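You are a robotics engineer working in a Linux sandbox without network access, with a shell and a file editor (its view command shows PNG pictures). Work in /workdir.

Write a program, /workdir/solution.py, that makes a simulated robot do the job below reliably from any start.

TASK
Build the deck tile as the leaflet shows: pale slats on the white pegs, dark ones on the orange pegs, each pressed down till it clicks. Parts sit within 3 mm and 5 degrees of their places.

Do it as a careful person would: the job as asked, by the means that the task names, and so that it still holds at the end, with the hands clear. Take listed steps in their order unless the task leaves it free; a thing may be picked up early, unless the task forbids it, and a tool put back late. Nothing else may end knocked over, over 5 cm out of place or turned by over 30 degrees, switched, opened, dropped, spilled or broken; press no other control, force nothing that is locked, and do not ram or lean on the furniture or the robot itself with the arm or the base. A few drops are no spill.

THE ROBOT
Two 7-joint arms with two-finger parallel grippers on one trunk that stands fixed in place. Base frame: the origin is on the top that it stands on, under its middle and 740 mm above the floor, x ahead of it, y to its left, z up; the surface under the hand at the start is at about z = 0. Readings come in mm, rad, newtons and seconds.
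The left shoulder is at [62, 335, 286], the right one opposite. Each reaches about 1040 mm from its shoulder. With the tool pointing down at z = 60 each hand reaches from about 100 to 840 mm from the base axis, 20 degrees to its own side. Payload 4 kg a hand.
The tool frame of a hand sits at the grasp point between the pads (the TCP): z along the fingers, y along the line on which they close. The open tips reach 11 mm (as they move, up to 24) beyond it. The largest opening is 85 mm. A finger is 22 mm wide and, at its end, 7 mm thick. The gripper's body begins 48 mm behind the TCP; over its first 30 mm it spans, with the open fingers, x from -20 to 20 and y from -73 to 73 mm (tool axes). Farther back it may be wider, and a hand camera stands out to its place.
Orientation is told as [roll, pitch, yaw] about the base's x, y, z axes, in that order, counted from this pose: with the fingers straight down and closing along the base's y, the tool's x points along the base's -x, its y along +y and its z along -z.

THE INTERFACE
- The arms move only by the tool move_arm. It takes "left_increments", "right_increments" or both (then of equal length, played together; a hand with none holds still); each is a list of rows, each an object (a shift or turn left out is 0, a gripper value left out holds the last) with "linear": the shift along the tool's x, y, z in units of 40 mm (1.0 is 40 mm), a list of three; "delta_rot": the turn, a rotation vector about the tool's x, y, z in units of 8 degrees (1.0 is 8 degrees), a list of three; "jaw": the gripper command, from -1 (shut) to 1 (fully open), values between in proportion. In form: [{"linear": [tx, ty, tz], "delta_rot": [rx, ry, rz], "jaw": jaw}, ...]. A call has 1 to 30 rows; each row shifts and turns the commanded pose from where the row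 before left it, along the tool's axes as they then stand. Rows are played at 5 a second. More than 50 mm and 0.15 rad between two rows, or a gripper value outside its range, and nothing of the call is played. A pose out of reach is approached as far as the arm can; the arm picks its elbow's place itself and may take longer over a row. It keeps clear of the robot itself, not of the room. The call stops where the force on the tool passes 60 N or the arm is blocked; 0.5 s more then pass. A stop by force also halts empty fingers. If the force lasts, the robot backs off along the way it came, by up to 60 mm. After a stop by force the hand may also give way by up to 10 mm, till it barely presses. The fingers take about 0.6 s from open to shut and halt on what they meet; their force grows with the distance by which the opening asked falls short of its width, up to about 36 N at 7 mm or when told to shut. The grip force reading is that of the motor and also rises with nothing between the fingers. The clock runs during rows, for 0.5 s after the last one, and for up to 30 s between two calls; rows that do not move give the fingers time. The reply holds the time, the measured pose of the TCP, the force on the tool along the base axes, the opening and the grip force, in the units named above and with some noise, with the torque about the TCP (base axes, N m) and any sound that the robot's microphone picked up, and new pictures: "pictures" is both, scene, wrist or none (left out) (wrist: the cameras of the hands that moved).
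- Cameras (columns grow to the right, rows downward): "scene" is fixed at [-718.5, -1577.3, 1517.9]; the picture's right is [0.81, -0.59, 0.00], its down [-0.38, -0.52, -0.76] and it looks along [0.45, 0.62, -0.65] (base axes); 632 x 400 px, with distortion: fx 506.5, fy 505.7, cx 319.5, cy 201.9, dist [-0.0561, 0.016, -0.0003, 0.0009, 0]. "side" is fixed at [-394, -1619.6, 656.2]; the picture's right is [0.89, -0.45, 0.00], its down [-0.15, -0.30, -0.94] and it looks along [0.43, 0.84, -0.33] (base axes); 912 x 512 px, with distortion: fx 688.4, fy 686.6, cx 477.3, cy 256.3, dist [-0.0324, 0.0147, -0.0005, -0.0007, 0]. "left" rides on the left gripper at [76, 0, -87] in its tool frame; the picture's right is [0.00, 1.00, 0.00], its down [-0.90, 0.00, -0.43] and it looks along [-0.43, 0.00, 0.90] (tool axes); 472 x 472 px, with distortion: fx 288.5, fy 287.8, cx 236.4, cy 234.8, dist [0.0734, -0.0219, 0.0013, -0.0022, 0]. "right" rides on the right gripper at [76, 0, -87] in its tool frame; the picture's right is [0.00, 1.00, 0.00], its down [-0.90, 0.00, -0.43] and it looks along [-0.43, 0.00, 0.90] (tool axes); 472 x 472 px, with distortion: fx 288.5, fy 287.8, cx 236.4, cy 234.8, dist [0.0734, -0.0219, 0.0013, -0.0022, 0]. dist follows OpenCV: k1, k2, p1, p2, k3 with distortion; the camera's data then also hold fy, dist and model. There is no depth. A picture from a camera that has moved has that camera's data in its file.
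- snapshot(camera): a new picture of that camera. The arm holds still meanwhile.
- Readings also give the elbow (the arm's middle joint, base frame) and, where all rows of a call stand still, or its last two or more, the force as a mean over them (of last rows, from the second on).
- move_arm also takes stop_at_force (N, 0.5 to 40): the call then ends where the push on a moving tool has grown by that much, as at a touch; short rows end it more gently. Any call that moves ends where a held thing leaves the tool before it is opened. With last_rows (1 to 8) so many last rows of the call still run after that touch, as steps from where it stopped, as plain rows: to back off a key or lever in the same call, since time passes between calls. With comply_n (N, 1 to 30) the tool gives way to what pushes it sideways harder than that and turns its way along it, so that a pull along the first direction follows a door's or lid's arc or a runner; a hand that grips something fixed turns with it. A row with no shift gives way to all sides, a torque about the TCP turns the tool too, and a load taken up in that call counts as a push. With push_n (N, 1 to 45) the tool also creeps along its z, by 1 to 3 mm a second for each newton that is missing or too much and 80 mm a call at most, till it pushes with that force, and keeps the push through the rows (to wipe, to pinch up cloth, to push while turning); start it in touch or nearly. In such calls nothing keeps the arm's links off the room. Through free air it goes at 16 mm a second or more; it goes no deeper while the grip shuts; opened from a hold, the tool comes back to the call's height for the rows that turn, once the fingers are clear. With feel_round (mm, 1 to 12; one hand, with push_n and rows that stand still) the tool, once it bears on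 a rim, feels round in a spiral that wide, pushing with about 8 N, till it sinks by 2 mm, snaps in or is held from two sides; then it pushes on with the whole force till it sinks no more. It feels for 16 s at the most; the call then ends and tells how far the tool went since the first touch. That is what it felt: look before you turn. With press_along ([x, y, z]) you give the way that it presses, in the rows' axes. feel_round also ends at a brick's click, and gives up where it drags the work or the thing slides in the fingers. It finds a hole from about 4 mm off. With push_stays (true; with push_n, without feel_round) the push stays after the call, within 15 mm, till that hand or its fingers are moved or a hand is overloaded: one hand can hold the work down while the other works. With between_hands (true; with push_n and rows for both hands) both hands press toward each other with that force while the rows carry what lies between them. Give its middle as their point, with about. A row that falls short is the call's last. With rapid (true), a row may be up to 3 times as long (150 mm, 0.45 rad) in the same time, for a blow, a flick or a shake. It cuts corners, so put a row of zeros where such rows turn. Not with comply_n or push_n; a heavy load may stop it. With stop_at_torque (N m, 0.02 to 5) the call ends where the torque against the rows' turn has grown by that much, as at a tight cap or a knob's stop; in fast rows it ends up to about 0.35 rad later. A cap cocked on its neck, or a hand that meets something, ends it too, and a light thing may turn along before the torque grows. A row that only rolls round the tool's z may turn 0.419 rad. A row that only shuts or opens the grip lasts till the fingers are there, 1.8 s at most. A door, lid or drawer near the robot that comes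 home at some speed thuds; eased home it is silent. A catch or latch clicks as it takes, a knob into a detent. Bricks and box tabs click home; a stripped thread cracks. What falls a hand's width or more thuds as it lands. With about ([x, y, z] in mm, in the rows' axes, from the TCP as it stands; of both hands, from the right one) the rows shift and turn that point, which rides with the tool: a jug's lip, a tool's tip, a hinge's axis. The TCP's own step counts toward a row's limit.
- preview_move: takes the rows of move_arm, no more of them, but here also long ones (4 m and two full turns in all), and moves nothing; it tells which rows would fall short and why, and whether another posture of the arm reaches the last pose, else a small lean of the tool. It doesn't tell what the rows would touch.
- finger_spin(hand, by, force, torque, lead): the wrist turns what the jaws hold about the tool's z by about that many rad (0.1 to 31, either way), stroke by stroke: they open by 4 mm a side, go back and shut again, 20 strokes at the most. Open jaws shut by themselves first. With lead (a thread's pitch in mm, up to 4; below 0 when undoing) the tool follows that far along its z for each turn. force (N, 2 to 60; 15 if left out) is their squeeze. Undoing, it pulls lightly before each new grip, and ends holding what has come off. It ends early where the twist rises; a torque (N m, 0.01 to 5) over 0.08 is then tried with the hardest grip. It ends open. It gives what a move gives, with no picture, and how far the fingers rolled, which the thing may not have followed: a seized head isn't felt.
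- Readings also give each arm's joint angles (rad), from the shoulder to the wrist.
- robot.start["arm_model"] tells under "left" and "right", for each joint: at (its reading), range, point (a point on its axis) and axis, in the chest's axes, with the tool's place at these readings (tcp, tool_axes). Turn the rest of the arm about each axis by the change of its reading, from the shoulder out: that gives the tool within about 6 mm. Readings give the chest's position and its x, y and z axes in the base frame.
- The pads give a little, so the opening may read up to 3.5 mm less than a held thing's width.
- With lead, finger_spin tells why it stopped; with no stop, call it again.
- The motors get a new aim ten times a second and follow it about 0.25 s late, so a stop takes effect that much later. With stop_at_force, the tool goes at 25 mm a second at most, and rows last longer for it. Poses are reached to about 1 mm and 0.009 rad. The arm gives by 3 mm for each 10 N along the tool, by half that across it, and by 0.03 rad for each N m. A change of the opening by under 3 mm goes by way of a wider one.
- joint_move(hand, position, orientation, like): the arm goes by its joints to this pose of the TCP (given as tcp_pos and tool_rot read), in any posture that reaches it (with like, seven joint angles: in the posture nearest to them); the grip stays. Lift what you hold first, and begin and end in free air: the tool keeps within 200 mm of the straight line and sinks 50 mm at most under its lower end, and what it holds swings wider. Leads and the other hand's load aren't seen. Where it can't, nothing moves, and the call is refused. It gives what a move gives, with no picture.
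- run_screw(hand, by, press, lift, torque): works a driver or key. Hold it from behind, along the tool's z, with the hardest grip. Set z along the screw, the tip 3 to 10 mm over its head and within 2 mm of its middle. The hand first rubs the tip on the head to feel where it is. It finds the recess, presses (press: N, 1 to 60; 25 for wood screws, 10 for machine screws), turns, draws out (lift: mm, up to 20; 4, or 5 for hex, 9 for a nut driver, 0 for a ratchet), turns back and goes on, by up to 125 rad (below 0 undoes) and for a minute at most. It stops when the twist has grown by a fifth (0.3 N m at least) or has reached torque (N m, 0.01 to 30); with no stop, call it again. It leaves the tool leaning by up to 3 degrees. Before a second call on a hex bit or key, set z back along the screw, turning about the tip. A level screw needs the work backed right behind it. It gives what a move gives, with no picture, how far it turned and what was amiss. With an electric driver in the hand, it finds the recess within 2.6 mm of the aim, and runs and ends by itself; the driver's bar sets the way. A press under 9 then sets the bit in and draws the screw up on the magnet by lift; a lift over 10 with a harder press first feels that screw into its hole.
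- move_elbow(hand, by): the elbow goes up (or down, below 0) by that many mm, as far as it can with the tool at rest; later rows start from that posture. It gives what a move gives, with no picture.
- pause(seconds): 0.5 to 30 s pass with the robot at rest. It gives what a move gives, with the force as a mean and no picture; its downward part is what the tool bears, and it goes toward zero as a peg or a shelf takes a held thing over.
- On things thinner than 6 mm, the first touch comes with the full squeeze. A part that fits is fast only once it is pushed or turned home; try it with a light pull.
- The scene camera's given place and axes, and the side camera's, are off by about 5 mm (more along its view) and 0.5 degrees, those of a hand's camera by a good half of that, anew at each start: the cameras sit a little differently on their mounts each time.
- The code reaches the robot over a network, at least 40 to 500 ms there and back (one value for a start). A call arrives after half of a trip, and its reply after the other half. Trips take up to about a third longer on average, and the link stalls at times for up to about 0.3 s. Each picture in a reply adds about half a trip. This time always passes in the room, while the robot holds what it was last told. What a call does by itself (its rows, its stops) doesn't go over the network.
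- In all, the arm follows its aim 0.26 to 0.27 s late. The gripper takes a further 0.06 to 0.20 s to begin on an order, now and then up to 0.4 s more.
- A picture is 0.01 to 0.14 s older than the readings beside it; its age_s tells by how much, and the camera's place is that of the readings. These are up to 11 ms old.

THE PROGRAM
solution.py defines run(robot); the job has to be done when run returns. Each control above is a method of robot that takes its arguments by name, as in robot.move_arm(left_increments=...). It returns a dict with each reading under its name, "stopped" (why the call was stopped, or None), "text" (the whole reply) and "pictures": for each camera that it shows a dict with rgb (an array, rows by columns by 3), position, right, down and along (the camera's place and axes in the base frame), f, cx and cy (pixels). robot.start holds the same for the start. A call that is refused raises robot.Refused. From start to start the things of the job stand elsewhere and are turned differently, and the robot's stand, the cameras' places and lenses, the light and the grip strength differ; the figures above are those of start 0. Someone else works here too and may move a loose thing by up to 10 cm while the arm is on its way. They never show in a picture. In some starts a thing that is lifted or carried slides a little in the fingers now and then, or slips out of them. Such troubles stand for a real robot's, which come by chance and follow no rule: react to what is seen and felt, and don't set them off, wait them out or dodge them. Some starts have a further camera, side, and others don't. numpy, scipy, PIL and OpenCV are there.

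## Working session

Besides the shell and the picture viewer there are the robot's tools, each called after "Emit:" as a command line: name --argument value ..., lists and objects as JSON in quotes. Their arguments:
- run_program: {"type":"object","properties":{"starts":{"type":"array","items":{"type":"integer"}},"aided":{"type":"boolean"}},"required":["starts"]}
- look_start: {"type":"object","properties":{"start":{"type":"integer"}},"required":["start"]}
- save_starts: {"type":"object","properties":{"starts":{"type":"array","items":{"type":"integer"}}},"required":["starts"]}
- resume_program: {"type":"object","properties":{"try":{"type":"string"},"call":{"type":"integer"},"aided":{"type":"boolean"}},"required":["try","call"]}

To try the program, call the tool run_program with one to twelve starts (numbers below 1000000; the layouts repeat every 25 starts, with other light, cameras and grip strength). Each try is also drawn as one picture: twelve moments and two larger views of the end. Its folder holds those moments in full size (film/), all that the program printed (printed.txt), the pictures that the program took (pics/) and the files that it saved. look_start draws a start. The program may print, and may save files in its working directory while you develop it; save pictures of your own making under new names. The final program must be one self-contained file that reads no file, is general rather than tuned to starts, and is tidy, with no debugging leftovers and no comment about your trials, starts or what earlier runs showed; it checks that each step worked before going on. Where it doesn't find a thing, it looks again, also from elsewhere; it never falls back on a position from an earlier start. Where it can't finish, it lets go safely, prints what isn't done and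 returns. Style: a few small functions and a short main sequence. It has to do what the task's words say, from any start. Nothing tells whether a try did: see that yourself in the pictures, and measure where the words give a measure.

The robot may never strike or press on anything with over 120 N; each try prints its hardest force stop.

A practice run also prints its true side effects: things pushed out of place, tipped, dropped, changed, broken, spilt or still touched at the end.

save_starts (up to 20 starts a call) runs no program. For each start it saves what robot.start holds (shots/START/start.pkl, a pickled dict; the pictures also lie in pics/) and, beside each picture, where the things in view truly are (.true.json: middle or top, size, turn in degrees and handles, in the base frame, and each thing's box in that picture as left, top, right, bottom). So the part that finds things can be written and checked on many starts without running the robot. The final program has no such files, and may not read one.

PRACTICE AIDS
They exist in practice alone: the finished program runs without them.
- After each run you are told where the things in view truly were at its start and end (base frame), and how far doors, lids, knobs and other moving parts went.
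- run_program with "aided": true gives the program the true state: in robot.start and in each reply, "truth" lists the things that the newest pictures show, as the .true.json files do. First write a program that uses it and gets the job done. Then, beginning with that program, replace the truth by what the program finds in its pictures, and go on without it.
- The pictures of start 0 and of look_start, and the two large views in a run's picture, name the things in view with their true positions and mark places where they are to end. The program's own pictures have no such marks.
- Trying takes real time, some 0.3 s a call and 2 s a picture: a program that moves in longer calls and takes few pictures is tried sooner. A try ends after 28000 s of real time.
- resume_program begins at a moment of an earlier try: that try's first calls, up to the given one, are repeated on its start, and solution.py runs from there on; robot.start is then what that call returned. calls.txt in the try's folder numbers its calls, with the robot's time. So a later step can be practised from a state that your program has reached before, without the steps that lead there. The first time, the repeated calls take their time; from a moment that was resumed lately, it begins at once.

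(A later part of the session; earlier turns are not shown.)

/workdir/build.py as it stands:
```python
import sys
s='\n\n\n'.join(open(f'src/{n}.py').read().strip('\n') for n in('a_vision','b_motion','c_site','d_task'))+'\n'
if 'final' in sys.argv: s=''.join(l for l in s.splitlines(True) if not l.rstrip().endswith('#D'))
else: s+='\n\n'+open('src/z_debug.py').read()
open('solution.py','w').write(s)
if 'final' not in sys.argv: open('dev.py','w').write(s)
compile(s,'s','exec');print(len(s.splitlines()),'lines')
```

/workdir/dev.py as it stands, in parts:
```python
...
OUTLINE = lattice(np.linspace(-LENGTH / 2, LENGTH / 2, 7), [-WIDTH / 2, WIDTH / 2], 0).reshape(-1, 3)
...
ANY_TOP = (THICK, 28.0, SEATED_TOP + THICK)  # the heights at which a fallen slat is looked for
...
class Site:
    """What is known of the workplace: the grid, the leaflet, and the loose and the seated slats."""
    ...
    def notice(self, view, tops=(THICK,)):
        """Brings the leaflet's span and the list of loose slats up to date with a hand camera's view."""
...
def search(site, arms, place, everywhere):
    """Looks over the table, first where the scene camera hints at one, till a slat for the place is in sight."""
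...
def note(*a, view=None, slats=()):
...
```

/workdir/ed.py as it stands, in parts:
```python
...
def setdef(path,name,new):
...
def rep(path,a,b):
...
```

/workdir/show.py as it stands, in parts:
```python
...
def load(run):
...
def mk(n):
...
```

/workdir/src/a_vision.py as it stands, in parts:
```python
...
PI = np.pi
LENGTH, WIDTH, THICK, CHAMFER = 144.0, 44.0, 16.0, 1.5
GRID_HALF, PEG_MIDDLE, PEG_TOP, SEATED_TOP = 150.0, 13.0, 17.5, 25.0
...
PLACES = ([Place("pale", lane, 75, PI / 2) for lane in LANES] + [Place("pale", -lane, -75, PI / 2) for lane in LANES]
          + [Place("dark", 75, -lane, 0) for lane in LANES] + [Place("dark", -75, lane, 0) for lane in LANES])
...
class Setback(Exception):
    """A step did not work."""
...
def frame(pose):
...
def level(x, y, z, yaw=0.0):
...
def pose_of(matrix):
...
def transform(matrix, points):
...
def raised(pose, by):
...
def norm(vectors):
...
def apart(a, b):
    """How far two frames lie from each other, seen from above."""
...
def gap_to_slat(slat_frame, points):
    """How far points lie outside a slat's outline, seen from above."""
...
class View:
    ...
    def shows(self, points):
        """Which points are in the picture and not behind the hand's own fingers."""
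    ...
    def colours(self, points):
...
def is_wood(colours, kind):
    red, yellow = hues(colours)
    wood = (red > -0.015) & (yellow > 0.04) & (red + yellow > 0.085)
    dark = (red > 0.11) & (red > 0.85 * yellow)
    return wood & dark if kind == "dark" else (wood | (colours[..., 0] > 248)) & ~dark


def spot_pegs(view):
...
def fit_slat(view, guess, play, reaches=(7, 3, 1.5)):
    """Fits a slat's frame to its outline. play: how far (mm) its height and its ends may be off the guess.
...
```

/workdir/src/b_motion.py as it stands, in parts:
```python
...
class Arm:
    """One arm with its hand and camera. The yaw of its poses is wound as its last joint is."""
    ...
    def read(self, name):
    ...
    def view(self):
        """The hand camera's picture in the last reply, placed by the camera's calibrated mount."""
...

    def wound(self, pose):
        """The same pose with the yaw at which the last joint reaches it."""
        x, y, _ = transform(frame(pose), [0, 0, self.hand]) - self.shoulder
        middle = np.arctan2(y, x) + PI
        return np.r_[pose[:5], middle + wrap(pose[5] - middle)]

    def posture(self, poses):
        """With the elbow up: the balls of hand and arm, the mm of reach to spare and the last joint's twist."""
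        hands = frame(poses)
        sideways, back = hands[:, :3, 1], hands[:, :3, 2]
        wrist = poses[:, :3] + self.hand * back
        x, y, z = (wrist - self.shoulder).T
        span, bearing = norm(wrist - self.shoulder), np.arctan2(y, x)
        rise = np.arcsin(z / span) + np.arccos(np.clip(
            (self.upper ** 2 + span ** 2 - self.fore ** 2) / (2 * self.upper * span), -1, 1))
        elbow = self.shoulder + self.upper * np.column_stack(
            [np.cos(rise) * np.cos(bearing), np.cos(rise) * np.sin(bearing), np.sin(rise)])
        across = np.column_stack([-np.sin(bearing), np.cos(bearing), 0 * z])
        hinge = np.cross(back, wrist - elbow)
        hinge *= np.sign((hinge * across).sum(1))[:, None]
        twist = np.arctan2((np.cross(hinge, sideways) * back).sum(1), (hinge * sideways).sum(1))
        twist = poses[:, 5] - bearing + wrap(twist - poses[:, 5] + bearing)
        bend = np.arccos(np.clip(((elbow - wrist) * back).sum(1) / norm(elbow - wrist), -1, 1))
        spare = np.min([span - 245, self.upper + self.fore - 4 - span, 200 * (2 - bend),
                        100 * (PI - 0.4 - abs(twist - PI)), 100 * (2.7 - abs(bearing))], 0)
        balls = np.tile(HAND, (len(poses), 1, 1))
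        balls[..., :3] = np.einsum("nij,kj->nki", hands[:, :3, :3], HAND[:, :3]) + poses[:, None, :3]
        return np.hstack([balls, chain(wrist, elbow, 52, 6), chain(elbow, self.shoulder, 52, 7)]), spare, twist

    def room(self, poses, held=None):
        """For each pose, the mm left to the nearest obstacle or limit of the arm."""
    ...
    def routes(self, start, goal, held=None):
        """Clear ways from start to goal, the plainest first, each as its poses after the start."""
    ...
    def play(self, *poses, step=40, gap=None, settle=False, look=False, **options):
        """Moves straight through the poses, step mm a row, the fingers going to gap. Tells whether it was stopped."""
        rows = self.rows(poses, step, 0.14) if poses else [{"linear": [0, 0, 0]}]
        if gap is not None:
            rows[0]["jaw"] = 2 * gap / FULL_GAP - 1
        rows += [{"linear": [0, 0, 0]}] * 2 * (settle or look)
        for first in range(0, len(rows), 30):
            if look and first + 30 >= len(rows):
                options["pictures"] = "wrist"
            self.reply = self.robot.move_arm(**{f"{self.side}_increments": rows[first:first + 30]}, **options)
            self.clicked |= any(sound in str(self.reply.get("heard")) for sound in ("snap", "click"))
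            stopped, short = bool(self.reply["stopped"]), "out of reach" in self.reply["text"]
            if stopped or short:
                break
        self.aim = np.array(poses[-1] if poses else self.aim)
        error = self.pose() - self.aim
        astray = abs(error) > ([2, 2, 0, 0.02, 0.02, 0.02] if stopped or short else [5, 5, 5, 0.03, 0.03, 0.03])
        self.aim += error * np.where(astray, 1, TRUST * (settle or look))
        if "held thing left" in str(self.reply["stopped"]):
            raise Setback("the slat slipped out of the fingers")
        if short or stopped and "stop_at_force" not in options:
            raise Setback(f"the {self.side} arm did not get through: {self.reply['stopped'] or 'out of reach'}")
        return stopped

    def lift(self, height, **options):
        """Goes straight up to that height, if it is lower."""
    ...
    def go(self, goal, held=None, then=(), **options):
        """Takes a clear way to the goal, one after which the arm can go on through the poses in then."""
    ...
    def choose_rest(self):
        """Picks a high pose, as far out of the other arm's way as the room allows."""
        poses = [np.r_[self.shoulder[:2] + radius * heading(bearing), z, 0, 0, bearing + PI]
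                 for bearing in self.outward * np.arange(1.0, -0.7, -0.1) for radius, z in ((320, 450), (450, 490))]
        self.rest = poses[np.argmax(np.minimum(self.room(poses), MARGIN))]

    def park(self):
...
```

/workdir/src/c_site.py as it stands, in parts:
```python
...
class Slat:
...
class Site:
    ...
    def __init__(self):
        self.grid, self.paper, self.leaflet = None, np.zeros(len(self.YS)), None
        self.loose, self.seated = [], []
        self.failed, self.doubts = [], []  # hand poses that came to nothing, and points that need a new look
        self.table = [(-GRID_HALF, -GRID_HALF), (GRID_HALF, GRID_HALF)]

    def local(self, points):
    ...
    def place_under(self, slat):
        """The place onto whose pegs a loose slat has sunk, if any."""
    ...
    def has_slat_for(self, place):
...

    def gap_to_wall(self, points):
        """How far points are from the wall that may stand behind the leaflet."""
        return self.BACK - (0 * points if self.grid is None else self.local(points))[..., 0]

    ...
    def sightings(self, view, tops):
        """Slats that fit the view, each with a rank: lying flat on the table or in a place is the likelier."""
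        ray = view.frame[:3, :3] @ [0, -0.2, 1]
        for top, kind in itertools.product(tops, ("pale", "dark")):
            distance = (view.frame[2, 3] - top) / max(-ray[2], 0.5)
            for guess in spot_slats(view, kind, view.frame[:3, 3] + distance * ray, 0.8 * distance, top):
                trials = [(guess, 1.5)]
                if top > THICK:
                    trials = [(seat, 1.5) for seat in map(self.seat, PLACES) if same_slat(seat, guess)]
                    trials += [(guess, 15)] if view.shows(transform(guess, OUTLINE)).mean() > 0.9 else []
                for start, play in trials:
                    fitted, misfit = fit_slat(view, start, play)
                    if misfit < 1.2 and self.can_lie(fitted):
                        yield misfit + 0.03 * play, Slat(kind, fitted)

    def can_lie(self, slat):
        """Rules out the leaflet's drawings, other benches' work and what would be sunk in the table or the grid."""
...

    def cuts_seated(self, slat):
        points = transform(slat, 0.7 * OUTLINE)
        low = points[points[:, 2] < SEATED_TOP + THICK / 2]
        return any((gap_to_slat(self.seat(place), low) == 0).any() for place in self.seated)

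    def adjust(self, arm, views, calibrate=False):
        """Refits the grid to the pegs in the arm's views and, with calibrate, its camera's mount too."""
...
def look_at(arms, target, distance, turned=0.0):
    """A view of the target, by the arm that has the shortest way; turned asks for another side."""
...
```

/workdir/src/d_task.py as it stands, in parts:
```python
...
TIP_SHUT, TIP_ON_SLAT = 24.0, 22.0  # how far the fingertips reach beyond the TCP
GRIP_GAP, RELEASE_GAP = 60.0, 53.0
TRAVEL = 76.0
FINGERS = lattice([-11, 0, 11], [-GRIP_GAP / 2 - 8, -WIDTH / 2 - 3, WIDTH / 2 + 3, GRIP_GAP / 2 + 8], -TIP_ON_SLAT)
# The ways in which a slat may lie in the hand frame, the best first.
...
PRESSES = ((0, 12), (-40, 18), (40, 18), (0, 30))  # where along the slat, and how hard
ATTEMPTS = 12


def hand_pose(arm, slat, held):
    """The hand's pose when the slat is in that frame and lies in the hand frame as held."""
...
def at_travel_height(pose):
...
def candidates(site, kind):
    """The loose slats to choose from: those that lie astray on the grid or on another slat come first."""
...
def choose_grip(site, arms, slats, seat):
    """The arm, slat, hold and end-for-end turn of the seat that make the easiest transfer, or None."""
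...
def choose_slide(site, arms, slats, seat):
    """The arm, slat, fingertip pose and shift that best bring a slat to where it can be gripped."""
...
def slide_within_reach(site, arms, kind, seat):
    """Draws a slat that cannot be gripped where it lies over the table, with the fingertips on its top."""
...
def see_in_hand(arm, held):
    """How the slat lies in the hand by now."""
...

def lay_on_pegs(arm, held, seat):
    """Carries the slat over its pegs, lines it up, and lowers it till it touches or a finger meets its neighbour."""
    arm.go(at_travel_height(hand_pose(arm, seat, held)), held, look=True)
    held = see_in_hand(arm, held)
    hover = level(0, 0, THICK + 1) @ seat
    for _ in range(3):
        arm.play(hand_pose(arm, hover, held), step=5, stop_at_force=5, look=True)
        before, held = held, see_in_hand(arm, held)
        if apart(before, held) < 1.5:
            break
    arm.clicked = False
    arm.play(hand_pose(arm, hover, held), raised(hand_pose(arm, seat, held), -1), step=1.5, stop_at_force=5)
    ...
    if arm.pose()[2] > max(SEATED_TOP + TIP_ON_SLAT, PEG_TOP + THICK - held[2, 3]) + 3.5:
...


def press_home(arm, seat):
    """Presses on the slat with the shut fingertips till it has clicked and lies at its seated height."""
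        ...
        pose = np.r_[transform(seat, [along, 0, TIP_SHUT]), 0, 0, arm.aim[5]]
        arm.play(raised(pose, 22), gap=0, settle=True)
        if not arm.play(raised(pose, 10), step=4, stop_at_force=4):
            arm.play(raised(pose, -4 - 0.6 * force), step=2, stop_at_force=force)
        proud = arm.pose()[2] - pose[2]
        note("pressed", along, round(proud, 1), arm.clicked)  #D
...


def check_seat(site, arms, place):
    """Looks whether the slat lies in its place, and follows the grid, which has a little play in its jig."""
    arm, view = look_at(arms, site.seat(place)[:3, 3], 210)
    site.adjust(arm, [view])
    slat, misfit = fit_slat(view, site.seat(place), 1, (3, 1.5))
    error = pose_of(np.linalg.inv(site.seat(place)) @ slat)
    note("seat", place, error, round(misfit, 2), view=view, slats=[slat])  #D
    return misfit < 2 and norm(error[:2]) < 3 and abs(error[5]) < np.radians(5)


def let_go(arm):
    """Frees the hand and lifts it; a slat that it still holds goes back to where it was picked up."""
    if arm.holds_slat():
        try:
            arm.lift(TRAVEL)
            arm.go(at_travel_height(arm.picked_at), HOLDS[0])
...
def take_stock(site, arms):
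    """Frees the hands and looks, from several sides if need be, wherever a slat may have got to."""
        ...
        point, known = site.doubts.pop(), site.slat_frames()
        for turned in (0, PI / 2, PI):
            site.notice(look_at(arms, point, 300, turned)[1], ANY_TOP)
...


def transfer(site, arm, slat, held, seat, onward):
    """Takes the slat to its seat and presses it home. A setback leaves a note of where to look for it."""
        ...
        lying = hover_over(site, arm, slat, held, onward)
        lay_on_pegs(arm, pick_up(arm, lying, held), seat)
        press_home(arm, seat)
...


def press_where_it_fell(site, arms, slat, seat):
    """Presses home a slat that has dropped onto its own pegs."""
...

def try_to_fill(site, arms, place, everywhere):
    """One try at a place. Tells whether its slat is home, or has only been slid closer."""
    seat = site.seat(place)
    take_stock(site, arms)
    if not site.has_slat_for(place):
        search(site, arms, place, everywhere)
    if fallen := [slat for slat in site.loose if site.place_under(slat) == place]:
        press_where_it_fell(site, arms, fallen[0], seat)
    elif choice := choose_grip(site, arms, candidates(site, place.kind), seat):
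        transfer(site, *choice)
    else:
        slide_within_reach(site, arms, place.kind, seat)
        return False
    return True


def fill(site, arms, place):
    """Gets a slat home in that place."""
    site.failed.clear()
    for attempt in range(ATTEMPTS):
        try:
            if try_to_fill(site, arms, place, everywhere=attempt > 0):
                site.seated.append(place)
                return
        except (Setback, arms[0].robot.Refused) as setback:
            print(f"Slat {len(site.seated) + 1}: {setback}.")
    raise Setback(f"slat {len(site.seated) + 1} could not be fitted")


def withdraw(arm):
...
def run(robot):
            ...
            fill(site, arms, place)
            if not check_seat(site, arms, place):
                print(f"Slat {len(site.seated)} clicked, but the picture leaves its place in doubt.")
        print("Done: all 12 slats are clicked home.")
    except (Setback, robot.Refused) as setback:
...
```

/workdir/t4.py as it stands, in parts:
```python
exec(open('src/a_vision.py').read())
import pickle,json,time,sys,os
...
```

View /workdir/a.png

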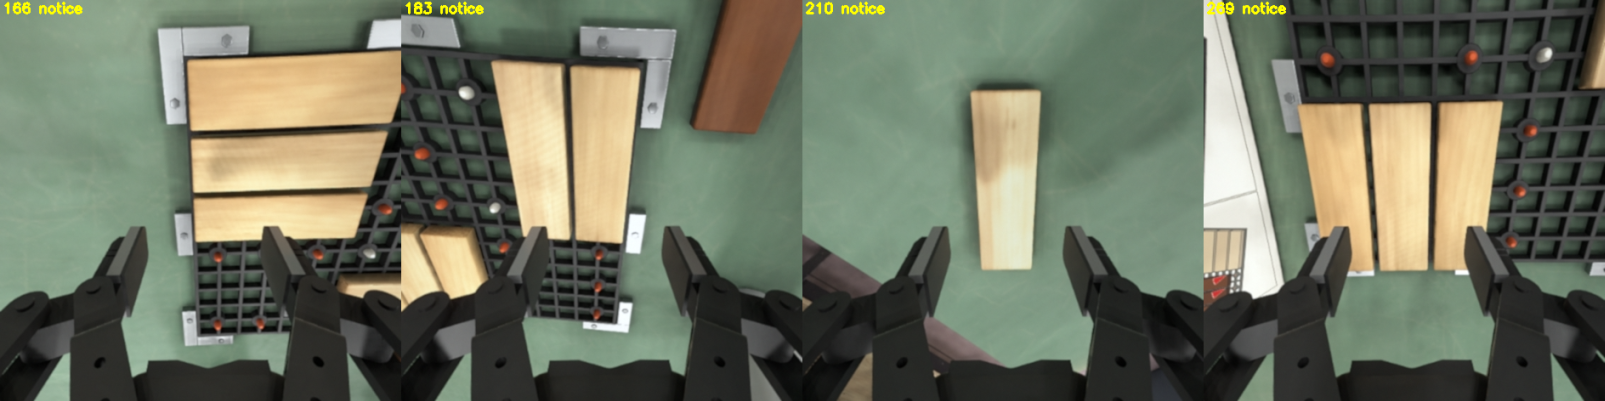

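```bash
cd /workdir && python3 - <<'E'
from ed import *
rep('src/a_vision.py','''    wood = (red > -0.015) & (yellow > 0.04) & (red + yellow > 0.085)
    dark = (red > 0.11) & (red > 0.85 * yellow)
    return wood & dark if kind == "dark" else (wood | (colours[..., 0] > 248)) & ~dark
''','''    wood = (red > -0.015) & (yellow > 0.04) & (red + yellow > 0.085)
    washed_out = (red > -0.025) & (yellow > 0.03) & (colours[..., 0] > 190) | (colours[..., 0] > 245)
    dark = (red > 0.11) & (red > 0.85 * yellow)
    return wood & dark if kind == "dark" else (wood | washed_out) & ~dark
''')
E
python3 build.py; nproc
cat > t10.py <<'E'
from show import *
import os,re
from multiprocessing import Pool
np.set_printoptions(suppress=True,linewidth=200,precision=1)
def one(d):
    cv2.setNumThreads(1)
    L,N=load(os.path.basename(d));out=[]
    m=[l for l in open(d+'/printed.txt') if ' adjust ' in l][3]
    g=re.search(r'grid \[(\S+) (\S+) \S+\|\S+ \S+ (\S+)\]',m).groups()
    site=Site();site.grid=level(float(g[0]),float(g[1]),0,np.radians(float(g[2])));site.leaflet=(-250,250)
    seen=miss=0
    for n in N:
        if n['tag']=='seat': site.seated.append(PLACES[len(site.seated)])
        if n['tag'] not in('notice','seat') or not n['truth']: continue
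        v=mk(n);T=[]
        for t in n['truth']:
            if 'slat' not in t['name']: continue
            k=t['name'][:4];T.append((k,level(*t['centre'][:2],t['centre'][2]+8,np.radians(t['yaw']+90*(k=='dark'))),t))
        site.loose=[];site.paper[:]=0;site.paper[abs(site.YS)<230]=5
        site.notice(v,ANY_TOP)
        for s in site.loose:
            if not any(k==s.kind and norm((f-s.frame)[:3,3])<9 and not(16<t['centre'][2]<19 and t['tilt']<2) for k,f,t in T):
                e=v.frame[:3,3]-s.frame[:3,3]
                out.append(f"FALSE {d} {n['n']} {s.kind} {pose_of(s.frame)*[1,1,1,57.3,57.3,57.3]} dist {norm(e):.0f} oblique {np.degrees(np.arctan2(norm(e[:2]),e[2])):.0f} nearest {min([norm((f-s.frame)[:3,3]) for k,f,t in T]+[999]):.0f}")
        for k,f,t in T:
            if t['centre'][2]not in(17,18) and v.shows(transform(f,1.2*OUTLINE)).all() and n['n']>30:
                if any(s.kind==k and norm((f-s.frame)[:3,3])<9 for s in site.loose): seen+=1
                else: miss+=1;e=v.frame[:3,3]-f[:3,3];out.append(f"MISS {d} {n['n']} {k} {t['centre']} {t['tilt']} dist {norm(e):.0f} oblique {np.degrees(np.arctan2(norm(e[:2]),e[2])):.0f}")
    return out+[f'{d} seen {seen} miss {miss}']
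import dev;dev.note=lambda *a,**k:None
with Pool(os.cpu_count()) as p:
    for o in p.imap(one,sorted(sum([glob.glob(f'runs/{a}*') for a in sys.argv[1:]],[]))): print('\n'.join(o))
E
time OMP_NUM_THREADS=1 OPENBLAS_NUM_THREADS=1 python3 t10.py 010 | cut -c1-170
```

```text
1099 lines
2
FALSE runs/010_start1 92 dark [ 441.9 -184.4   53.6   -3.5    4.3   -2.8] dist 409 oblique 51 nearest 65
FALSE runs/010_start1 207 pale [435.  146.5  41.3   0.5  -2.4   1. ] dist 432 oblique 37 nearest 60
FALSE runs/010_start1 227 pale [281.8 -52.   43.6   0.6  -1.1  89.8] dist 194 oblique 18 nearest 22
MISS runs/010_start1 229 dark [279.0, -224.0, 8.0] 0 dist 315 oblique 52
FALSE runs/010_start1 231 pale [ 282.4 -113.2   39.4   -0.4   -3.    -0.4] dist 344 oblique 39 nearest 56
runs/010_start1 seen 26 miss 1
FALSE runs/010_start10 29 pale [423.  530.8  16.4  -0.1  -0.5 179.7] dist 176 oblique 22 nearest 20
FALSE runs/010_start10 194 pale [297.3 133.1  49.5   2.7   1.7  91.6] dist 238 oblique 41 nearest 34
FALSE runs/010_start10 281 pale [280.3 143.3  42.9   1.3  -6.6  88.1] dist 377 oblique 23 nearest 18
FALSE runs/010_start10 286 pale [218.6 144.2  42.1  -2.   -6.7  92.3] dist 378 oblique 24 nearest 18
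runs/010_start10 seen 23 miss 0
FALSE runs/010_start13 114 pale [482.   14.6  43.9   0.2   1.5  90.4] dist 511 oblique 47 nearest 32
FALSE runs/010_start13 172 pale [ 245.8 -166.2   42.6   -0.4   -0.1   90. ] dist 281 oblique 48 nearest 27
runs/010_start13 seen 16 miss 0
FALSE runs/010_start16 15 pale [362.5 159.6  25.1   0.   -6.1  -2.3] dist 427 oblique 43 nearest 49
FALSE runs/010_start16 27 pale [345.9  69.7  44.5 -11.6  -6.3  -0.5] dist 270 oblique 42 nearest 43
runs/010_start16 seen 17 miss 0
MISS runs/010_start2 160 dark [324.0, -217.0, 8.0] 0 dist 503 oblique 53
runs/010_start2 seen 21 miss 1
FALSE runs/010_start29 50 pale [387.6 141.6  34.9   0.6   4.4  15.5] dist 443 oblique 37 nearest 22
FALSE runs/010_start29 324 dark [271.9 -64.2  42.6 -23.6  -0.7  -0.1] dist 217 oblique 29 nearest 18
runs/010_start29 seen 24 miss 0
FALSE runs/010_start37 3 pale [534.8 151.2  31.3   1.3   4.1  16.5] dist 421 oblique 26 nearest 16
FALSE runs/010_start37 3 pale [358.9  54.8  25.2   1.9   2.   18.1] dist 472 oblique 28 nearest 9
FALSE runs/010_start37 18 pale [353.1  27.5  64.1 -19.3  -5.5  13.8] dist 326 oblique 31 nearest 56
FALSE runs/010_start37 195 pale [ 295.4 -252.9   47.3   -2.1    0.5   90.7] dist 247 oblique 41 nearest 30
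FALSE runs/010_start37 286 dark [ 376.1 -267.8   39.8   -0.3    4.3   90.1] dist 330 oblique 35 nearest 53
FALSE runs/010_start37 290 pale [ 375.6 -121.8   35.6   -2.3   -1.3   90.5] dist 335 oblique 34 nearest 16
runs/010_start37 seen 21 miss 0
FALSE runs/010_start5 129 pale [279.8 145.1  46.9  -0.2  -7.7  88.6] dist 375 oblique 22 nearest 22
FALSE runs/010_start5 132 pale [219.2 144.2  41.8  -1.7  -6.2  91.7] dist 386 oblique 24 nearest 18
MISS runs/010_start5 134 dark [137.0, 35.0, 8.0] 0 dist 691 oblique 57
FALSE runs/010_start5 139 pale [485.7 306.   48.2   1.   -3.9  88.7] dist 456 oblique 40 nearest 29
FALSE runs/010_start5 149 pale [281.8 123.1  48.9   0.5   1.7  90.6] dist 436 oblique 38 nearest 30
FALSE runs/010_start5 153 pale [484.5 239.8  46.2   0.5  -1.   90.2] dist 528 oblique 49 nearest 56
FALSE runs/010_start5 164 pale [413.6 357.3  40.3  -1.1   1.2  -1.2] dist 589 oblique 53 nearest 69
FALSE runs/010_start5 180 pale [215.7 142.3  40.2  -4.4  -6.2  92.8] dist 403 oblique 29 nearest 18
FALSE runs/010_start5 197 pale [215.  142.4  41.6  -4.4  -7.1  93.4] dist 401 oblique 28 nearest 20
FALSE runs/010_start5 222 pale [280.3 145.4  45.8   0.5  -6.9  88.6] dist 377 oblique 22 nearest 21
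MISS runs/010_start5 222 dark [246.0, -284.0, 8.0] 0 dist 677 oblique 56
FALSE runs/010_start5 237 pale [215.1 142.3  41.5  -4.5  -7.   93.2] dist 402 oblique 29 nearest 20
FALSE runs/010_start5 253 pale [215.1 142.3  41.4  -4.8  -7.   93.4] dist 402 oblique 28 nearest 20
FALSE runs/010_start5 267 pale [422.4 286.6  38.2  -0.3   3.5  89.1] dist 388 oblique 23 nearest 14
FALSE runs/010_start5 280 pale [422.5 287.2  37.3  -0.5   3.1  89.2] dist 389 oblique 23 nearest 13
FALSE runs/010_start5 306 pale [280.2 145.5  46.1   0.3  -7.3  88.4] dist 377 oblique 23 nearest 21
MISS runs/010_start5 306 dark [246.0, -284.0, 8.0] 0 dist 677 oblique 56
runs/010_start5 seen 48 miss 3
FALSE runs/010_start6 25 pale [370.4 232.7  16.3   0.   -0.9   6.3] dist 296 oblique 40 nearest 23
FALSE runs/010_start6 293 dark [ 411.3 -507.4   16.4   -0.     0.1    3.1] dist 300 oblique 10 nearest 17
runs/010_start6 seen 33 miss 0
FALSE runs/010_start7 152 pale [225.5  40.2  26.   -0.   -0.2  90.1] dist 285 oblique 9 nearest 1
FALSE runs/010_start7 204 pale [247.7  34.2  43.7  -0.5  -0.2  90.2] dist 283 oblique 48 nearest 29
FALSE runs/010_start7 204 pale [290.6  45.4  40.4   0.9  -0.6  89.6] dist 255 oblique 41 nearest 22
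FALSE runs/010_start7 260 pale [219.9  26.4  41.3  -1.1   2.8  89.5] dist 406 oblique 48 nearest 23
FALSE runs/010_start7 286 pale [239.8  26.9  40.3   0.5   1.9  93.2] dist 589 oblique 54 nearest 26
FALSE runs/010_start7 286 pale [288.2  23.8  41.    0.6  -0.3  89.8] dist 561 oblique 52 nearest 27
FALSE runs/010_start7 286 dark [428.6  30.4  35.7   1.5  -2.8  -2.4] dist 511 oblique 46 nearest 15
runs/010_start7 seen 20 miss 0
FALSE runs/010_start8 189 pale [567.2 -55.2  41.8   0.1   0.3   0.2] dist 282 oblique 48 nearest 27
runs/010_start8 seen 28 miss 0
MISS runs/010_start9 155 dark [183.0, -274.0, 8.0] 0 dist 360 oblique 53
FALSE runs/010_start9 174 pale [293.9 -68.   47.4  -5.   -2.1  87.9] dist 244 oblique 42 nearest 30
runs/010_start9 seen 15 miss 1
real	3m41.152s
user	7m11.910s
sys	0m5.721s
```

```bash
cd /workdir && ls -t *.py | head -30; cat t8.py; echo ------; cat t7.py; echo -----; cat t6.py
```

```text
t10.py
dev.py
solution.py
t9.py
show.py
ed.py
e1.py
t8.py
lg.py
t7.py
t6.py
build.py
lib0.py
t4.py
t5.py
t3.py
t2.py
t1.py
vis0.py
mont.py
m.py
ov.py
from show import *
np.set_printoptions(suppress=True,linewidth=200,precision=1)
class R: pass
r0=R();r0.start=pickle.load(open('shots/8/start.pkl','rb'))
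arm=Arm(r0,'left',Site())
L,N=load(sys.argv[1])
for n,k,a,r in L:
    if ('left_increments' in a and k=='move_arm' or a.get('hand')=='left'):
        p=np.r_[r['left_tcp_pos'],r['left_tool_rot']]
        e=arm.posture(p[None])[0][0,len(HAND)+5,:3]
        w=transform(frame(p),[0,0,arm.hand])-arm.shoulder;b=np.arctan2(w[1],w[0])
        d=np.array(r['left_elbow'])-e
        rows=len(a.get('left_increments',[]))
        if rows>6 and 'stop_at_force' not in a or k!='move_arm': print(n,k,rows,a.get('by',''),p[:3].round(),'elbow',r['left_elbow'],'lat %.0f sag %.0f'%(d@[-np.sin(b),np.cos(b),0],-d[2]),np.array(r['left_joint angles']), r['text'].split('\n')[-1][:80] if k!='move_arm' else '')
------
from show import *
import sys,time
np.set_printoptions(suppress=True,linewidth=200,precision=1)
L,N=load(sys.argv[1])
for n in N:
    if n['tag']!='notice' or not n['truth'] or n['n']>int(sys.argv[2]): continue
    v=mk(n)
    for top,kind in itertools.product(ANY_TOP,("pale","dark")):
        ray = v.frame[:3, :3] @ [0, -0.2, 1]
        distance = (v.frame[2, 3] - top) / max(-ray[2], 0.5)
        for g in spot_slats(v, kind, v.frame[:3, 3] + distance * ray, 0.8 * distance, top):
            f,m=fit_slat(v,g,1.5 if top==THICK else 15)
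            t=min([t for t in n['truth'] if 'slat' in t['name']],key=lambda t:norm(f[:3,3]-t['centre']))
            p=pose_of(f)
            print(n['n'],top,kind,round(m,2),p[:3]-t['centre']-[0,0,8],np.degrees(p[3:5]),round(wrap(np.degrees(p[5])-t['yaw'],180),1))
-----
from show import *
np.set_printoptions(suppress=True,linewidth=200,precision=1)
L,N=load('007')
for n in N:
    if n['n'] in(31,66):
        v=mk(n);s=n['slats'][0]
        for reach in(9,4,1.5): print(n['n'],reach,[(len(t[0]),round(float(t[3]),3)) if t else None for t in (trace_edge(v,s,a,b,reach) for a in(0,1) for b in(-1,1))])
C=None
for n,k,a,r in L[:82]:
    if 'left_tcp_pos' not in r: continue
    M=frame(r['left_tcp_pos']+r['left_tool_rot'])
    if C is None: C=M;continue
    if k=='move_arm' and 'left_increments' not in a: continue
    for row in a.get('left_increments',[]):
        D=np.eye(4);D[:3,3]=TO_TOOL*row['linear']*40;D[:3,:3]=Rotation.from_rotvec(np.radians(8)*TO_TOOL*row.get('delta_rot',[0,0,0])).as_matrix();C=C@D
    if n>12: print(n,k[5:],len(a.get('left_increments',[])),a.get('stop_at_force',''),M[:3,3],(M-C)[:3,3],'STOP' if r['stopped'] else '',np.array(r['left_elbow']).round(),np.array(r['left_joint angles'])[[2,6]])
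    if r['stopped']: C[2,3]=M[2,3]
```

```bash
cd /workdir && python3 - <<'E'
from ed import *
# --- singularity
rep('src/b_motion.py','''        spare = np.min([span - 245, self.upper + self.fore - 4 - span, 200 * (2 - bend),
                        100 * (PI - 0.4 - abs(twist - PI)), 100 * (2.7 - abs(bearing))], 0)
''','''        spare = np.min([span - 245, self.upper + self.fore - 4 - span, self.upper * np.cos(rise) - 40,
                        200 * (2 - bend), 100 * (PI - 0.4 - abs(twist - PI)), 100 * (2.7 - abs(bearing))], 0)
''')
rep('src/b_motion.py','for radius, z in ((320, 450), (450, 490))]','for radius, z in ((420, 400), (500, 490))]')
# --- pops
rep('src/b_motion.py','''            self.clicked |= any(sound in str(self.reply.get("heard")) for sound in ("snap", "click"))
''','''            self.listen()
''')
rep('src/b_motion.py','''    def wound(self, pose):''','''    def listen(self):
        """Notes a slat's click in the last reply, and where the hand was if one popped off its pegs."""
        heard = str(self.reply.get("heard"))
        self.clicked |= "snap" in heard or "click" in heard
        if "pop" in heard:
            self.site.pops.append(self.pose()[:3])

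    def wound(self, pose):''')
rep('src/c_site.py','''        self.failed, self.doubts = [], []  # hand poses that came to nothing, and points that need a new look
''','''        self.failed = []  # hand poses that came to nothing
        self.doubts, self.pops = [], []  # points that need a new look, and a new press
''')
rep('src/c_site.py','''                    if misfit < 1.2 and self.can_lie(fitted):
''','''                    if misfit < 1.2 and self.can_lie(fitted) and not self.is_mirage(view, kind, fitted):
''')
rep('src/c_site.py','''    def cuts_seated(self, slat):
        points = transform(slat, 0.7 * OUTLINE)
        low = points[points[:, 2] < SEATED_TOP + THICK / 2]
        return any((gap_to_slat(self.seat(place), low) == 0).any() for place in self.seated)
''','''    def is_mirage(self, view, kind, slat):
        """Seen askew, seated slats side by side can look like a loose one that lies on top of them."""
        eye = view.frame[:3, 3]
        rays = transform(slat, 0.6 * OUTLINE) - eye
        behind = eye + rays * (SEATED_TOP - eye[2]) / rays[:, 2:]
        return apart(view.frame, slat) > 100 and self.gap_to_seated(behind, kind).max() < 8

    def cuts_seated(self, slat):
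        points = transform(slat, 0.7 * OUTLINE)
        return (self.gap_to_seated(points[points[:, 2] < SEATED_TOP + THICK / 2]) == 0).any()
''')
rep('src/c_site.py','''    def gap_to_wall(self, points):''','''    def gap_to_seated(self, points, kind=None):
        gaps = [gap_to_slat(self.seat(place), points) for place in self.seated if kind in (None, place.kind)]
        return np.min([np.full(points.shape[:-1], np.inf), *gaps], 0)

    def gap_to_wall(self, points):''')
setdef('src/d_task.py','lay_on_pegs','''
def lay_on_pegs(site, arm, held, seat):
    """Carries the slat over its pegs, lines it up, lowers it and lets go.

    A finger does not fit between two slats, so the tips stay above the top of a seated neighbour."""
    arm.go(at_travel_height(hand_pose(arm, seat, held)), held, look=True)
    held = see_in_hand(arm, held)
    hover = level(0, 0, THICK + 1) @ seat
    for _ in range(3):
        arm.play(hand_pose(arm, hover, held), step=5, stop_at_force=5, look=True)
        before, held = held, see_in_hand(arm, held)
        if apart(before, held) < 1.5:
            break
    down = raised(hand_pose(arm, seat, held), -1)
    if site.gap_to_seated(transform(frame(down), FINGERS)).min() < 2:
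        down[2] = max(down[2], OVER_SEATED)
    arm.clicked = False
    arm.play(hand_pose(arm, hover, held), down, step=1.5, stop_at_force=5, settle=True)
    note("laid", arm.pose(), "slat", pose_of(frame(arm.pose()) @ held), "seat", pose_of(seat), arm.clicked)  #D
    if arm.pose()[2] > max(OVER_SEATED, PEG_TOP + THICK - held[2, 3]) + 3:
        raise Setback("something lies in the slat's way")
    arm.play(gap=RELEASE_GAP, settle=True)
    arm.lift(TRAVEL)
''')
rep('src/d_task.py','TRAVEL = 76.0\n','TRAVEL, OVER_SEATED = 76.0, SEATED_TOP + TIP_ON_SLAT + 0.7  # heights of the TCP\n')
rep('src/d_task.py','lay_on_pegs(arm, pick_up','lay_on_pegs(site, arm, pick_up')
rep('src/d_task.py','''        arm.play(raised(pose, 22), gap=0, settle=True)
''','''        arm.play(raised(pose, 22), gap=0, settle=True)
        if arm.read("finger_gap") > 5:
            raise Setback("the slat came back up with the fingers")
''')
setdef('src/d_task.py','press_where_it_fell','''
def press_in_place(arms, seat, must_click):
    """Presses on a slat that already lies on its pegs, with the hand that has most room there."""
    options = [(arm, arm.wound(np.r_[seat[:2, 3], TRAVEL, 0, 0, yaw])) for arm in arms for yaw in np.arange(8) * PI / 4]
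    arm, pose = max(options, key=lambda option: option[0].room([option[1], raised(option[1], -30)]).min())
    arm.other.park()
    arm.go(pose, gap=0)
    arm.clicked = not must_click
    press_home(arm, seat)


def press_loosened(site, arms):
    """Presses once more on the seated slats near where one was heard to pop."""
    while site.pops:
        for seat in map(site.seat, site.seated):
            if gap_to_slat(seat, site.pops[-1]) < LENGTH / 2:
                press_in_place(arms, seat, must_click=False)
        site.pops.pop()
''')
rep('src/d_task.py','''        press_where_it_fell(site, arms, fallen[0], seat)
''','''        site.loose.remove(fallen[0])
        site.doubts.append(seat[:3, 3])
        press_in_place(arms, seat, must_click=True)
        site.doubts.pop()
''')
E
python3 lg.py 010_start1 57-80
```

```text
57 preview_move False
58 arm l 10 dz-0.0  120.7 [473.0, 88.9, 77.8] [  0.    0.1 -90.3] F [-0.9, -0.2, -0.2] 43.9 26.3  
59 arm l 8 dz-26.1 5 123.1 [473.9, 89.4, 49.7] [  0.    0.1 -89.8] F [-0.3, 0.3, -1.0] 43.9 26.3  
60 arm l 13 dz-17.0 5 126.1 [474.7, 89.8, 41.2] [ -0.1   0.1 -89.8] F [0.5, -1.2, 0.1] 43.9 26.1  stopped in row 11 (left hand): the force on the tool changed
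61 arm l 3 dz0.0  127.6 [474.7, 89.8, 40.6] [  0.2   0.  -89.7] F [3.1, -2.2, -2.8] 53.0 0.0  
62 arm l 2 dz35.2  128.7 [474.2, 90.0, 75.9] [  0.2   0.1 -89.8] F [1.0, -0.8, -2.6] 53.0 0.0  
63 arm l 3 dz-5.0  130.5 [473.9, 91.1, 70.9] [  0.1  -0.1 -89.9] F [-0.4, -0.3, -0.5] 44.0 25.8  
64 arm l 3 dz-11.9 4 131.9 [474.0, 92.0, 59.3] [  0.1  -0.1 -89.9] F [0.0, -0.2, 0.2] 44.0 26.0  
65 arm l 11 dz-21.2 12 134.5 [474.5, 91.1, 51.2] [  0.    0.  -89.9] F [-1.4, -0.5, 1.3] 44.0 26.1  stopped in row 9 (left hand): the force on the tool changed 
66 arm l 1 dz19.8  135.4 [474.1, 91.9, 70.2] [  0.1  -0.1 -90. ] F [0.4, 0.5, -0.3] 44.0 25.5  
67 arm l 3 dz-0.0  136.7 [475.9, 51.2, 70.9] [  0.1  -0.1 -89.9] F [-0.1, 0.4, 0.1] 44.0 25.2  
68 arm l 3 dz-11.9 4 137.9 [474.3, 52.1, 57.9] [  0.1   0.  -89.9] F [-0.8, 0.9, 0.0] 44.0 25.7  
69 arm l 13 dz-24.8 18 140.8 [474.5, 52.3, 49.4] [  0.1  -0.1 -89.9] F [-0.1, 1.3, 0.6] 44.0 25.4  stopped in row 11 (left hand): the force on the tool changed
70 arm l 2 dz21.6  141.9 [474.5, 52.5, 71.8] [  0.1  -0.1 -89.9] F [0.4, -0.5, 0.6] 44.0 25.4  
71 arm l 4 dz-0.0  143.4 [475.0, 131.9, 73.7] [  0.1  -0.1 -89.9] F [0.2, -1.2, 0.6] 44.0 25.5  
72 arm l 4 dz-13.9 4 144.9 [473.6, 132.1, 57.9] [  0.   -0.1 -89.9] F [0.4, -0.1, 0.3] 44.0 25.6  
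73 arm l 13 dz-24.8 18 147.7 [474.0, 132.3, 48.7] [  0.1  -0.1 -89.9] F [0.2, 0.2, 0.0] 44.0 26.0  stopped in row 11 (left hand): the force on the tool changed
74 arm l 2 dz22.3  148.8 [473.6, 133.5, 70.8] [  0.1  -0.1 -89.9] F [0.6, -0.2, 0.9] 44.0 25.8  
75 arm l 3 dz-0.0  150.1 [472.7, 91.7, 68.4] [  0.1  -0.1 -89.9] F [-0.3, -0.2, -0.1] 44.0 25.4  
76 arm l 3 dz-10.2 4 151.4 [473.9, 93.0, 60.3] [  0.1  -0.1 -89.9] F [0.4, -0.1, -0.3] 44.0 25.3  
77 arm l 16 dz-32.0 30 155.2 [475.3, 91.6, 46.8] [  0.1  -0.1 -89.9] F [-0.3, -0.3, 0.8] 44.0 26.1  stopped in row 16 (left hand): the force on the tool changed
78 arm l 2 dz24.2  156.3 [473.4, 91.4, 70.6] [  0.1  -0.1 -89.9] F [-0.2, 0.0, -0.5] 44.0 25.5  
79 arm l 1 dz5.0  157.2 [473.8, 91.2, 75.8] [  0.1  -0.1 -89.9] F [-0.4, -0.5, -1.0] 44.0 25.8  
80 preview_move False
```

```bash
cd /workdir && grep -l "in doubt" runs/*/printed.txt; grep -h " seat (" runs/0{09,10}*/printed.txt | sed -E 's/.*\[(\S+) (\S+) (\S+)\|\S+ \S+ (\S+)\] (\S+).*/\1 \2 \3 \4 \5/' | python3 -c "
import sys,numpy as np
a=np.loadtxt(sys.stdin);print(len(a));print(np.percentile(abs(a),[50,90,99,100],axis=0))"
python3 - <<'E'
from ed import *
setdef('src/d_task.py','check_seat','''
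def check_seat(site, arms, place):
    """Looks whether the slat lies in its place, and follows the grid, which has a little play in its jig."""
    for turned in OTHER_SIDES:
        arm, view = look_at(arms, site.seat(place)[:3, 3], 210, turned)
        slat, misfit = fit_slat(view, site.seat(place), 1, (3, 1.5))
        error = pose_of(np.linalg.inv(site.seat(place)) @ slat)
        note("seat", place, error, round(misfit, 2), view=view, slats=[slat])  #D
        if misfit < 2 and norm(error[:2]) < 3 and abs(error[5]) < np.radians(5):
            site.seated.append(place)
            site.adjust(arm, [view])
            return
    site.doubts.append(slat[:3, 3])
    raise Setback("the slat is not seen to lie in its place")
''')
rep('src/d_task.py','for turned in (0, PI / 2, PI):','for turned in OTHER_SIDES:')
rep('src/d_task.py','ATTEMPTS = 12\n','OTHER_SIDES = (0, PI / 2, PI)  # turns of the hand from one look to the next\nATTEMPTS = 12\n')
setdef('src/d_task.py','try_to_fill','''
def try_to_fill(site, arms, place, everywhere):
    """One try at a place: it ends with the slat home, or with one slid closer."""
    seat = site.seat(place)
    take_stock(site, arms)
    if not site.has_slat_for(place):
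        search(site, arms, place, everywhere)
    if fallen := [slat for slat in site.loose if site.place_under(slat) == place]:
        site.loose.remove(fallen[0])
        site.doubts.append(seat[:3, 3])
        press_in_place(arms, seat, must_click=True)
        site.doubts.pop()
    elif choice := choose_grip(site, arms, candidates(site, place.kind), seat):
        transfer(site, *choice)
    else:
        return slide_within_reach(site, arms, place.kind, seat)
    check_seat(site, arms, place)
''')
setdef('src/d_task.py','fill','''
def fill(site, arms, place):
    """Gets a slat home in that place."""
    site.failed.clear()
    for attempt in range(ATTEMPTS):
        try:
            try_to_fill(site, arms, place, everywhere=attempt > 0)
        except (Setback, arms[0].robot.Refused) as setback:
            print(f"Slat {len(site.seated) + 1}: {setback}.")
        if place in site.seated:
            return
    raise Setback(f"slat {len(site.seated) + 1} could not be fitted")
''')
rep('src/d_task.py','''            if not check_seat(site, arms, place):
                print(f"Slat {len(site.seated)} clicked, but the picture leaves its place in doubt.")
''','''            press_loosened(site, arms)
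''')
E
python3 build.py; python3 -c "
import json;d=json.load(open('shots/3/pics/000_scene.true.json'));print(type(d));print([ (t['name'],t.get('centre'),t.get('yaw')) for t in (d if isinstance(d,list) else d['things'])])"; ls shots/3/pics
```

```text
179
[[0.2    0.3    0.4    0.1    0.35  ]
 [0.7    0.7    0.7    0.2    0.53  ]
 [1.322  0.922  1.     0.422  0.5944]
 [1.4    1.     1.     0.5    0.67  ]]
1137 lines
<class 'dict'>
[('pale tile slat', [282.0, 25.0, 8.0], 14.0), ('pale tile slat', [138.0, 194.0, 8.0], 57.0), ('pale tile slat', [297.0, 298.0, 8.0], -17.0), ('pale tile slat', [443.0, 50.0, 8.0], -1.0), ('pale tile slat', [474.0, 146.0, 8.0], -15.0), ('pale tile slat', [498.0, 296.0, 8.0], -64.0), ('dark tile slat', [241.0, -418.0, 8.0], -89.0), ('dark tile slat', [239.0, -489.0, 8.0], -82.0), ('dark tile slat', [129.0, -576.0, 8.0], 80.0), ('dark tile slat', [427.0, -417.0, 8.0], -100.0), ('dark tile slat', [470.0, -495.0, 8.0], -86.0), ('dark tile slat', [363.0, -655.0, 8.0], -2.0), ('tile grid', [350.0, -185.0, 9.0], -90.0), ('leaflet', [629.0, -176.0, 133.0], -90.0)]
000_left.json
000_left.png
000_left.true.json
000_right.json
000_right.png
000_right.true.json
000_scene.json
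000_scene.png
000_scene.true.json
000_side.json
000_side.png
000_side.true.json
```

```bash
cd /workdir && cat > t11.py <<'E'
from show import *
import json,time,os
from multiprocessing import Pool
np.set_printoptions(suppress=True,linewidth=200,precision=0)
class R: pass
def one(k):
    r=R();r.start=pickle.load(open(f'shots/{k}/start.pkl','rb'))
    T={}
    for f in glob.glob(f'shots/{k}/pics/*.true.json'):
        for t in json.load(open(f))['things']: T[(t['name'],tuple(t['centre']))]=t
    T=list(T.values());site=Site()
    arms=l,rr=Arm(r,'left',site),Arm(r,'right',site);l.other,rr.other=rr,l
    g=[t for t in T if t['name']=='tile grid'][0];lf=[t for t in T if t['name']=='leaflet'][0]
    site.grid=max([level(*g['centre'][:2],0,np.radians(g['yaw'])+q*PI/2) for q in range(4)],key=lambda m:transform(np.linalg.inv(m),lf['centre'])[0])
    y=site.local(lf['centre'])[1];site.leaflet=(y-215,y+215)
    site.loose=[Slat(t['name'][:4],level(*t['centre'][:2],16,np.radians(t['yaw']+90*(t['name'][0]=='d')))) for t in T if 'slat' in t['name']]
    site.table+=[site.local(s.frame[:3,3])[:2] for s in site.loose]
    out=f'{k} n={len(site.loose)} '
    for a in arms:
        a.choose_rest();out+=f'{a.rest[:3]} room {a.room(a.rest)[0]:.0f} route {next(a.routes(a.aim,a.rest),None) is not None} ';a.aim=a.rest.copy()
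    out+=f'rooms {[round(a.room(a.rest)[0]) for a in arms]} '
    t0=time.process_time()
    for p in PLACES:
        seat=site.seat(p)
        for i in range(4):
            c=choose_grip(site,arms,candidates(site,p.kind),seat)
            if c:
                site.loose.remove(c[1]);out+=c[0].side[0]+('' if c[2][2,3]==-9.5 else '*');c[0].aim=c[4][-1];c[0].other.aim=c[0].other.rest.copy()
                if next(c[0].routes(c[0].aim+[0,0,50,0,0,0],c[0].rest),None) is None: out+='(nopark)'
                break
            try:
                a,s,path=choose_slide(site,arms,candidates(site,p.kind),seat);s.frame=level(*(path[2]-path[1])[:3])@s.frame;out+='~'
            except Setback as e: out+='(FAIL)';break
        site.seated.append(p)
    return out+f' {time.process_time()-t0:.0f}s'
with Pool(2) as p:
    for o in p.imap(one,range(int(sys.argv[1]),int(sys.argv[2]))): print(o)
E
time OMP_NUM_THREADS=1 OPENBLAS_NUM_THREADS=1 python3 t11.py 0 44
```

```text
0 n=12 [287. 683. 400.] room 66 route True [ 287. -684.  400.] room 66 route True rooms [66, 66] llllr~rrrrl~r~r 2s
1 n=12 [287. 683. 400.] room 66 route True [ 287. -684.  400.] room 66 route True rooms [66, 66] lllrr~llllrrr 2s
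2 n=12 [287. 684. 400.] room 66 route True [ 287. -683.  400.] room 66 route True rooms [66, 66] lllll~llllrrr 2s
3 n=12 [287. 684. 400.] room 66 route True [ 287. -683.  400.] room 66 route True rooms [66, 66] lllllrrrrrr~r 2s
4 n=12 [287. 684. 400.] room 66 route True [ 287. -683.  400.] room 66 route True rooms [66, 66] lllllrrrrrr~r 2s
5 n=12 [287. 683. 400.] room 66 route True [ 287. -683.  400.] room 66 route True rooms [66, 66] lllllllllr~rl 2s
6 n=12 [287. 683. 400.] room 66 route True [ 287. -683.  400.] room 66 route True rooms [66, 66] lllr~r~lllrrr~r 2s
7 n=12 [287. 683. 400.] room 66 route True [ 287. -684.  400.] room 66 route True rooms [66, 66] llllrl*llllrr 2s
8 n=12 [461. 206. 400.] room 21 route True [ 287. -684.  400.] room 66 route True rooms [21, 66] lllrrrrlr~r~l~r 2s
9 n=12 [287. 683. 400.] room 66 route True [ 287. -684.  400.] room 66 route True rooms [66, 66] llllrrrrrrrl 2s
10 n=12 [287. 683. 400.] room 66 route True [ 287. -683.  400.] room 66 route True rooms [66, 66] lllll~llllrrr 2s
11 n=12 [287. 684. 400.] room 66 route True [ 287. -683.  400.] room 66 route True rooms [66, 66] lllrr~llllrrr 2s
12 n=12 [287. 684. 400.] room 66 route True [ 287. -683.  400.] room 66 route True rooms [66, 66] llll~lrrrrrr~r 2s
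13 n=12 [287. 683. 400.] room 66 route True [ 287. -683.  400.] room 66 route True rooms [66, 66] lllllrrrrlr~l 2s
14 n=12 [287. 684. 400.] room 66 route True [ 287. -683.  400.] room 66 route True rooms [66, 66] lllll~llllrrl 2s
15 n=12 [287. 683. 400.] room 66 route True [ 287. -684.  400.] room 66 route True rooms [66, 66] lllll~llllrrl 2s
16 n=12 [287. 683. 400.] room 66 route True [ 287. -683.  400.] room 66 route True rooms [66, 66] lllllr(nopark)rrrr(nopark)l~r(nopark) 3s
17 n=12 [287. 684. 400.] room 66 route True [ 287. -683.  400.] room 66 route True rooms [66, 66] llllrrrrrrl~l 2s
18 n=12 [287. 683. 400.] room 66 route True [ 287. -683.  400.] room 66 route True rooms [66, 66] lllr~l~lllllrl 2s
19 n=12 [287. 684. 400.] room 66 route True [ 287. -683.  400.] room 66 route True rooms [66, 66] lllll~rrrrrr~r 2s
20 n=12 [287. 683. 400.] room 66 route True [ 287. -684.  400.] room 66 route True rooms [66, 66] lllllllllrr~l 2s
21 n=12 [287. 684. 400.] room 66 route True [ 287. -683.  400.] room 66 route True rooms [66, 66] lllllrrrrlr~l 2s
22 n=12 [287. 683. 400.] room 66 route True [ 287. -683.  400.] room 66 route True rooms [66, 66] lllrr~llllrrr 2s
23 n=12 [287. 684. 400.] room 66 route True [ 287. -683.  400.] room 66 route True rooms [66, 66] llll~l~llllrrr 3s
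24 n=12 [287. 683. 400.] room 66 route True [ 287. -683.  400.] room 66 route True rooms [66, 66] lllll~rrrrr~r~r 2s
25 n=12 [287. 683. 400.] room 66 route True [ 287. -683.  400.] room 66 route True rooms [66, 66] llllr~rrrrl~r~r 2s
26 n=12 [287. 683. 400.] room 66 route True [ 287. -684.  400.] room 66 route True rooms [66, 66] lllrr~llllrrr 2s
27 n=12 [287. 683. 400.] room 66 route True [ 287. -684.  400.] room 66 route True rooms [66, 66] lllll~llllrrr 2s
28 n=12 [287. 683. 400.] room 66 route True [ 287. -684.  400.] room 66 route True rooms [66, 66] lllllrrrrrr~r 2s
29 n=12 [287. 684. 400.] room 66 route True [ 287. -683.  400.] room 66 route True rooms [66, 66] lllllrrrrrr~r 2s
30 n=12 [287. 683. 400.] room 66 route True [ 287. -683.  400.] room 66 route True rooms [66, 66] lllllllllr~rl 2s
31 n=12 [287. 684. 400.] room 66 route True [ 287. -683.  400.] room 66 route True rooms [66, 66] lllr~r~lllrrr~r 2s
32 n=12 [287. 683. 400.] room 66 route True [ 287. -683.  400.] room 66 route True rooms [66, 66] llllrl*llllrr 2s
33 n=12 [461. 206. 400.] room 21 route True [ 287. -683.  400.] room 66 route True rooms [21, 66] lllrrrrlr~r~l~r 2s
34 n=12 [287. 683. 400.] room 66 route True [ 287. -683.  400.] room 66 route True rooms [66, 66] llllrrrrrrrl 2s
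35 n=12 [287. 683. 400.] room 66 route True [ 287. -683.  400.] room 66 route True rooms [66, 66] lllll~llllrrr 2s
36 n=12 [287. 683. 400.] room 66 route True [ 287. -684.  400.] room 66 route True rooms [66, 66] lllrr~llllrrr 2s
37 n=12 [287. 683. 400.] room 66 route True [ 287. -684.  400.] room 66 route True rooms [66, 66] llll~lrrrrrr~r 2s
38 n=12 [287. 683. 400.] room 66 route True [ 287. -684.  400.] room 66 route True rooms [66, 66] lllllrrrrlr~l 2s
39 n=12 [287. 683. 400.] room 66 route True [ 287. -683.  400.] room 66 route True rooms [66, 66] lllll~llllrrl 2s
40 n=12 [287. 683. 400.] room 66 route True [ 287. -683.  400.] room 66 route True rooms [66, 66] lllll~llllrrl 2s
41 n=12 [287. 684. 400.] room 66 route True [ 287. -683.  400.] room 66 route True rooms [66, 66] lllllr(nopark)rrrr(nopark)l~r(nopark) 3s
42 n=12 [287. 684. 400.] room 66 route True [ 287. -683.  400.] room 66 route True rooms [66, 66] llllrrrrrrl~l 2s
43 n=12 [287. 683. 400.] room 66 route True [ 287. -684.  400.] room 66 route True rooms [66, 66] lllr~l~lllllrl 2s
real	0m48.360s
user	1m32.974s
sys	0m0.895s
```

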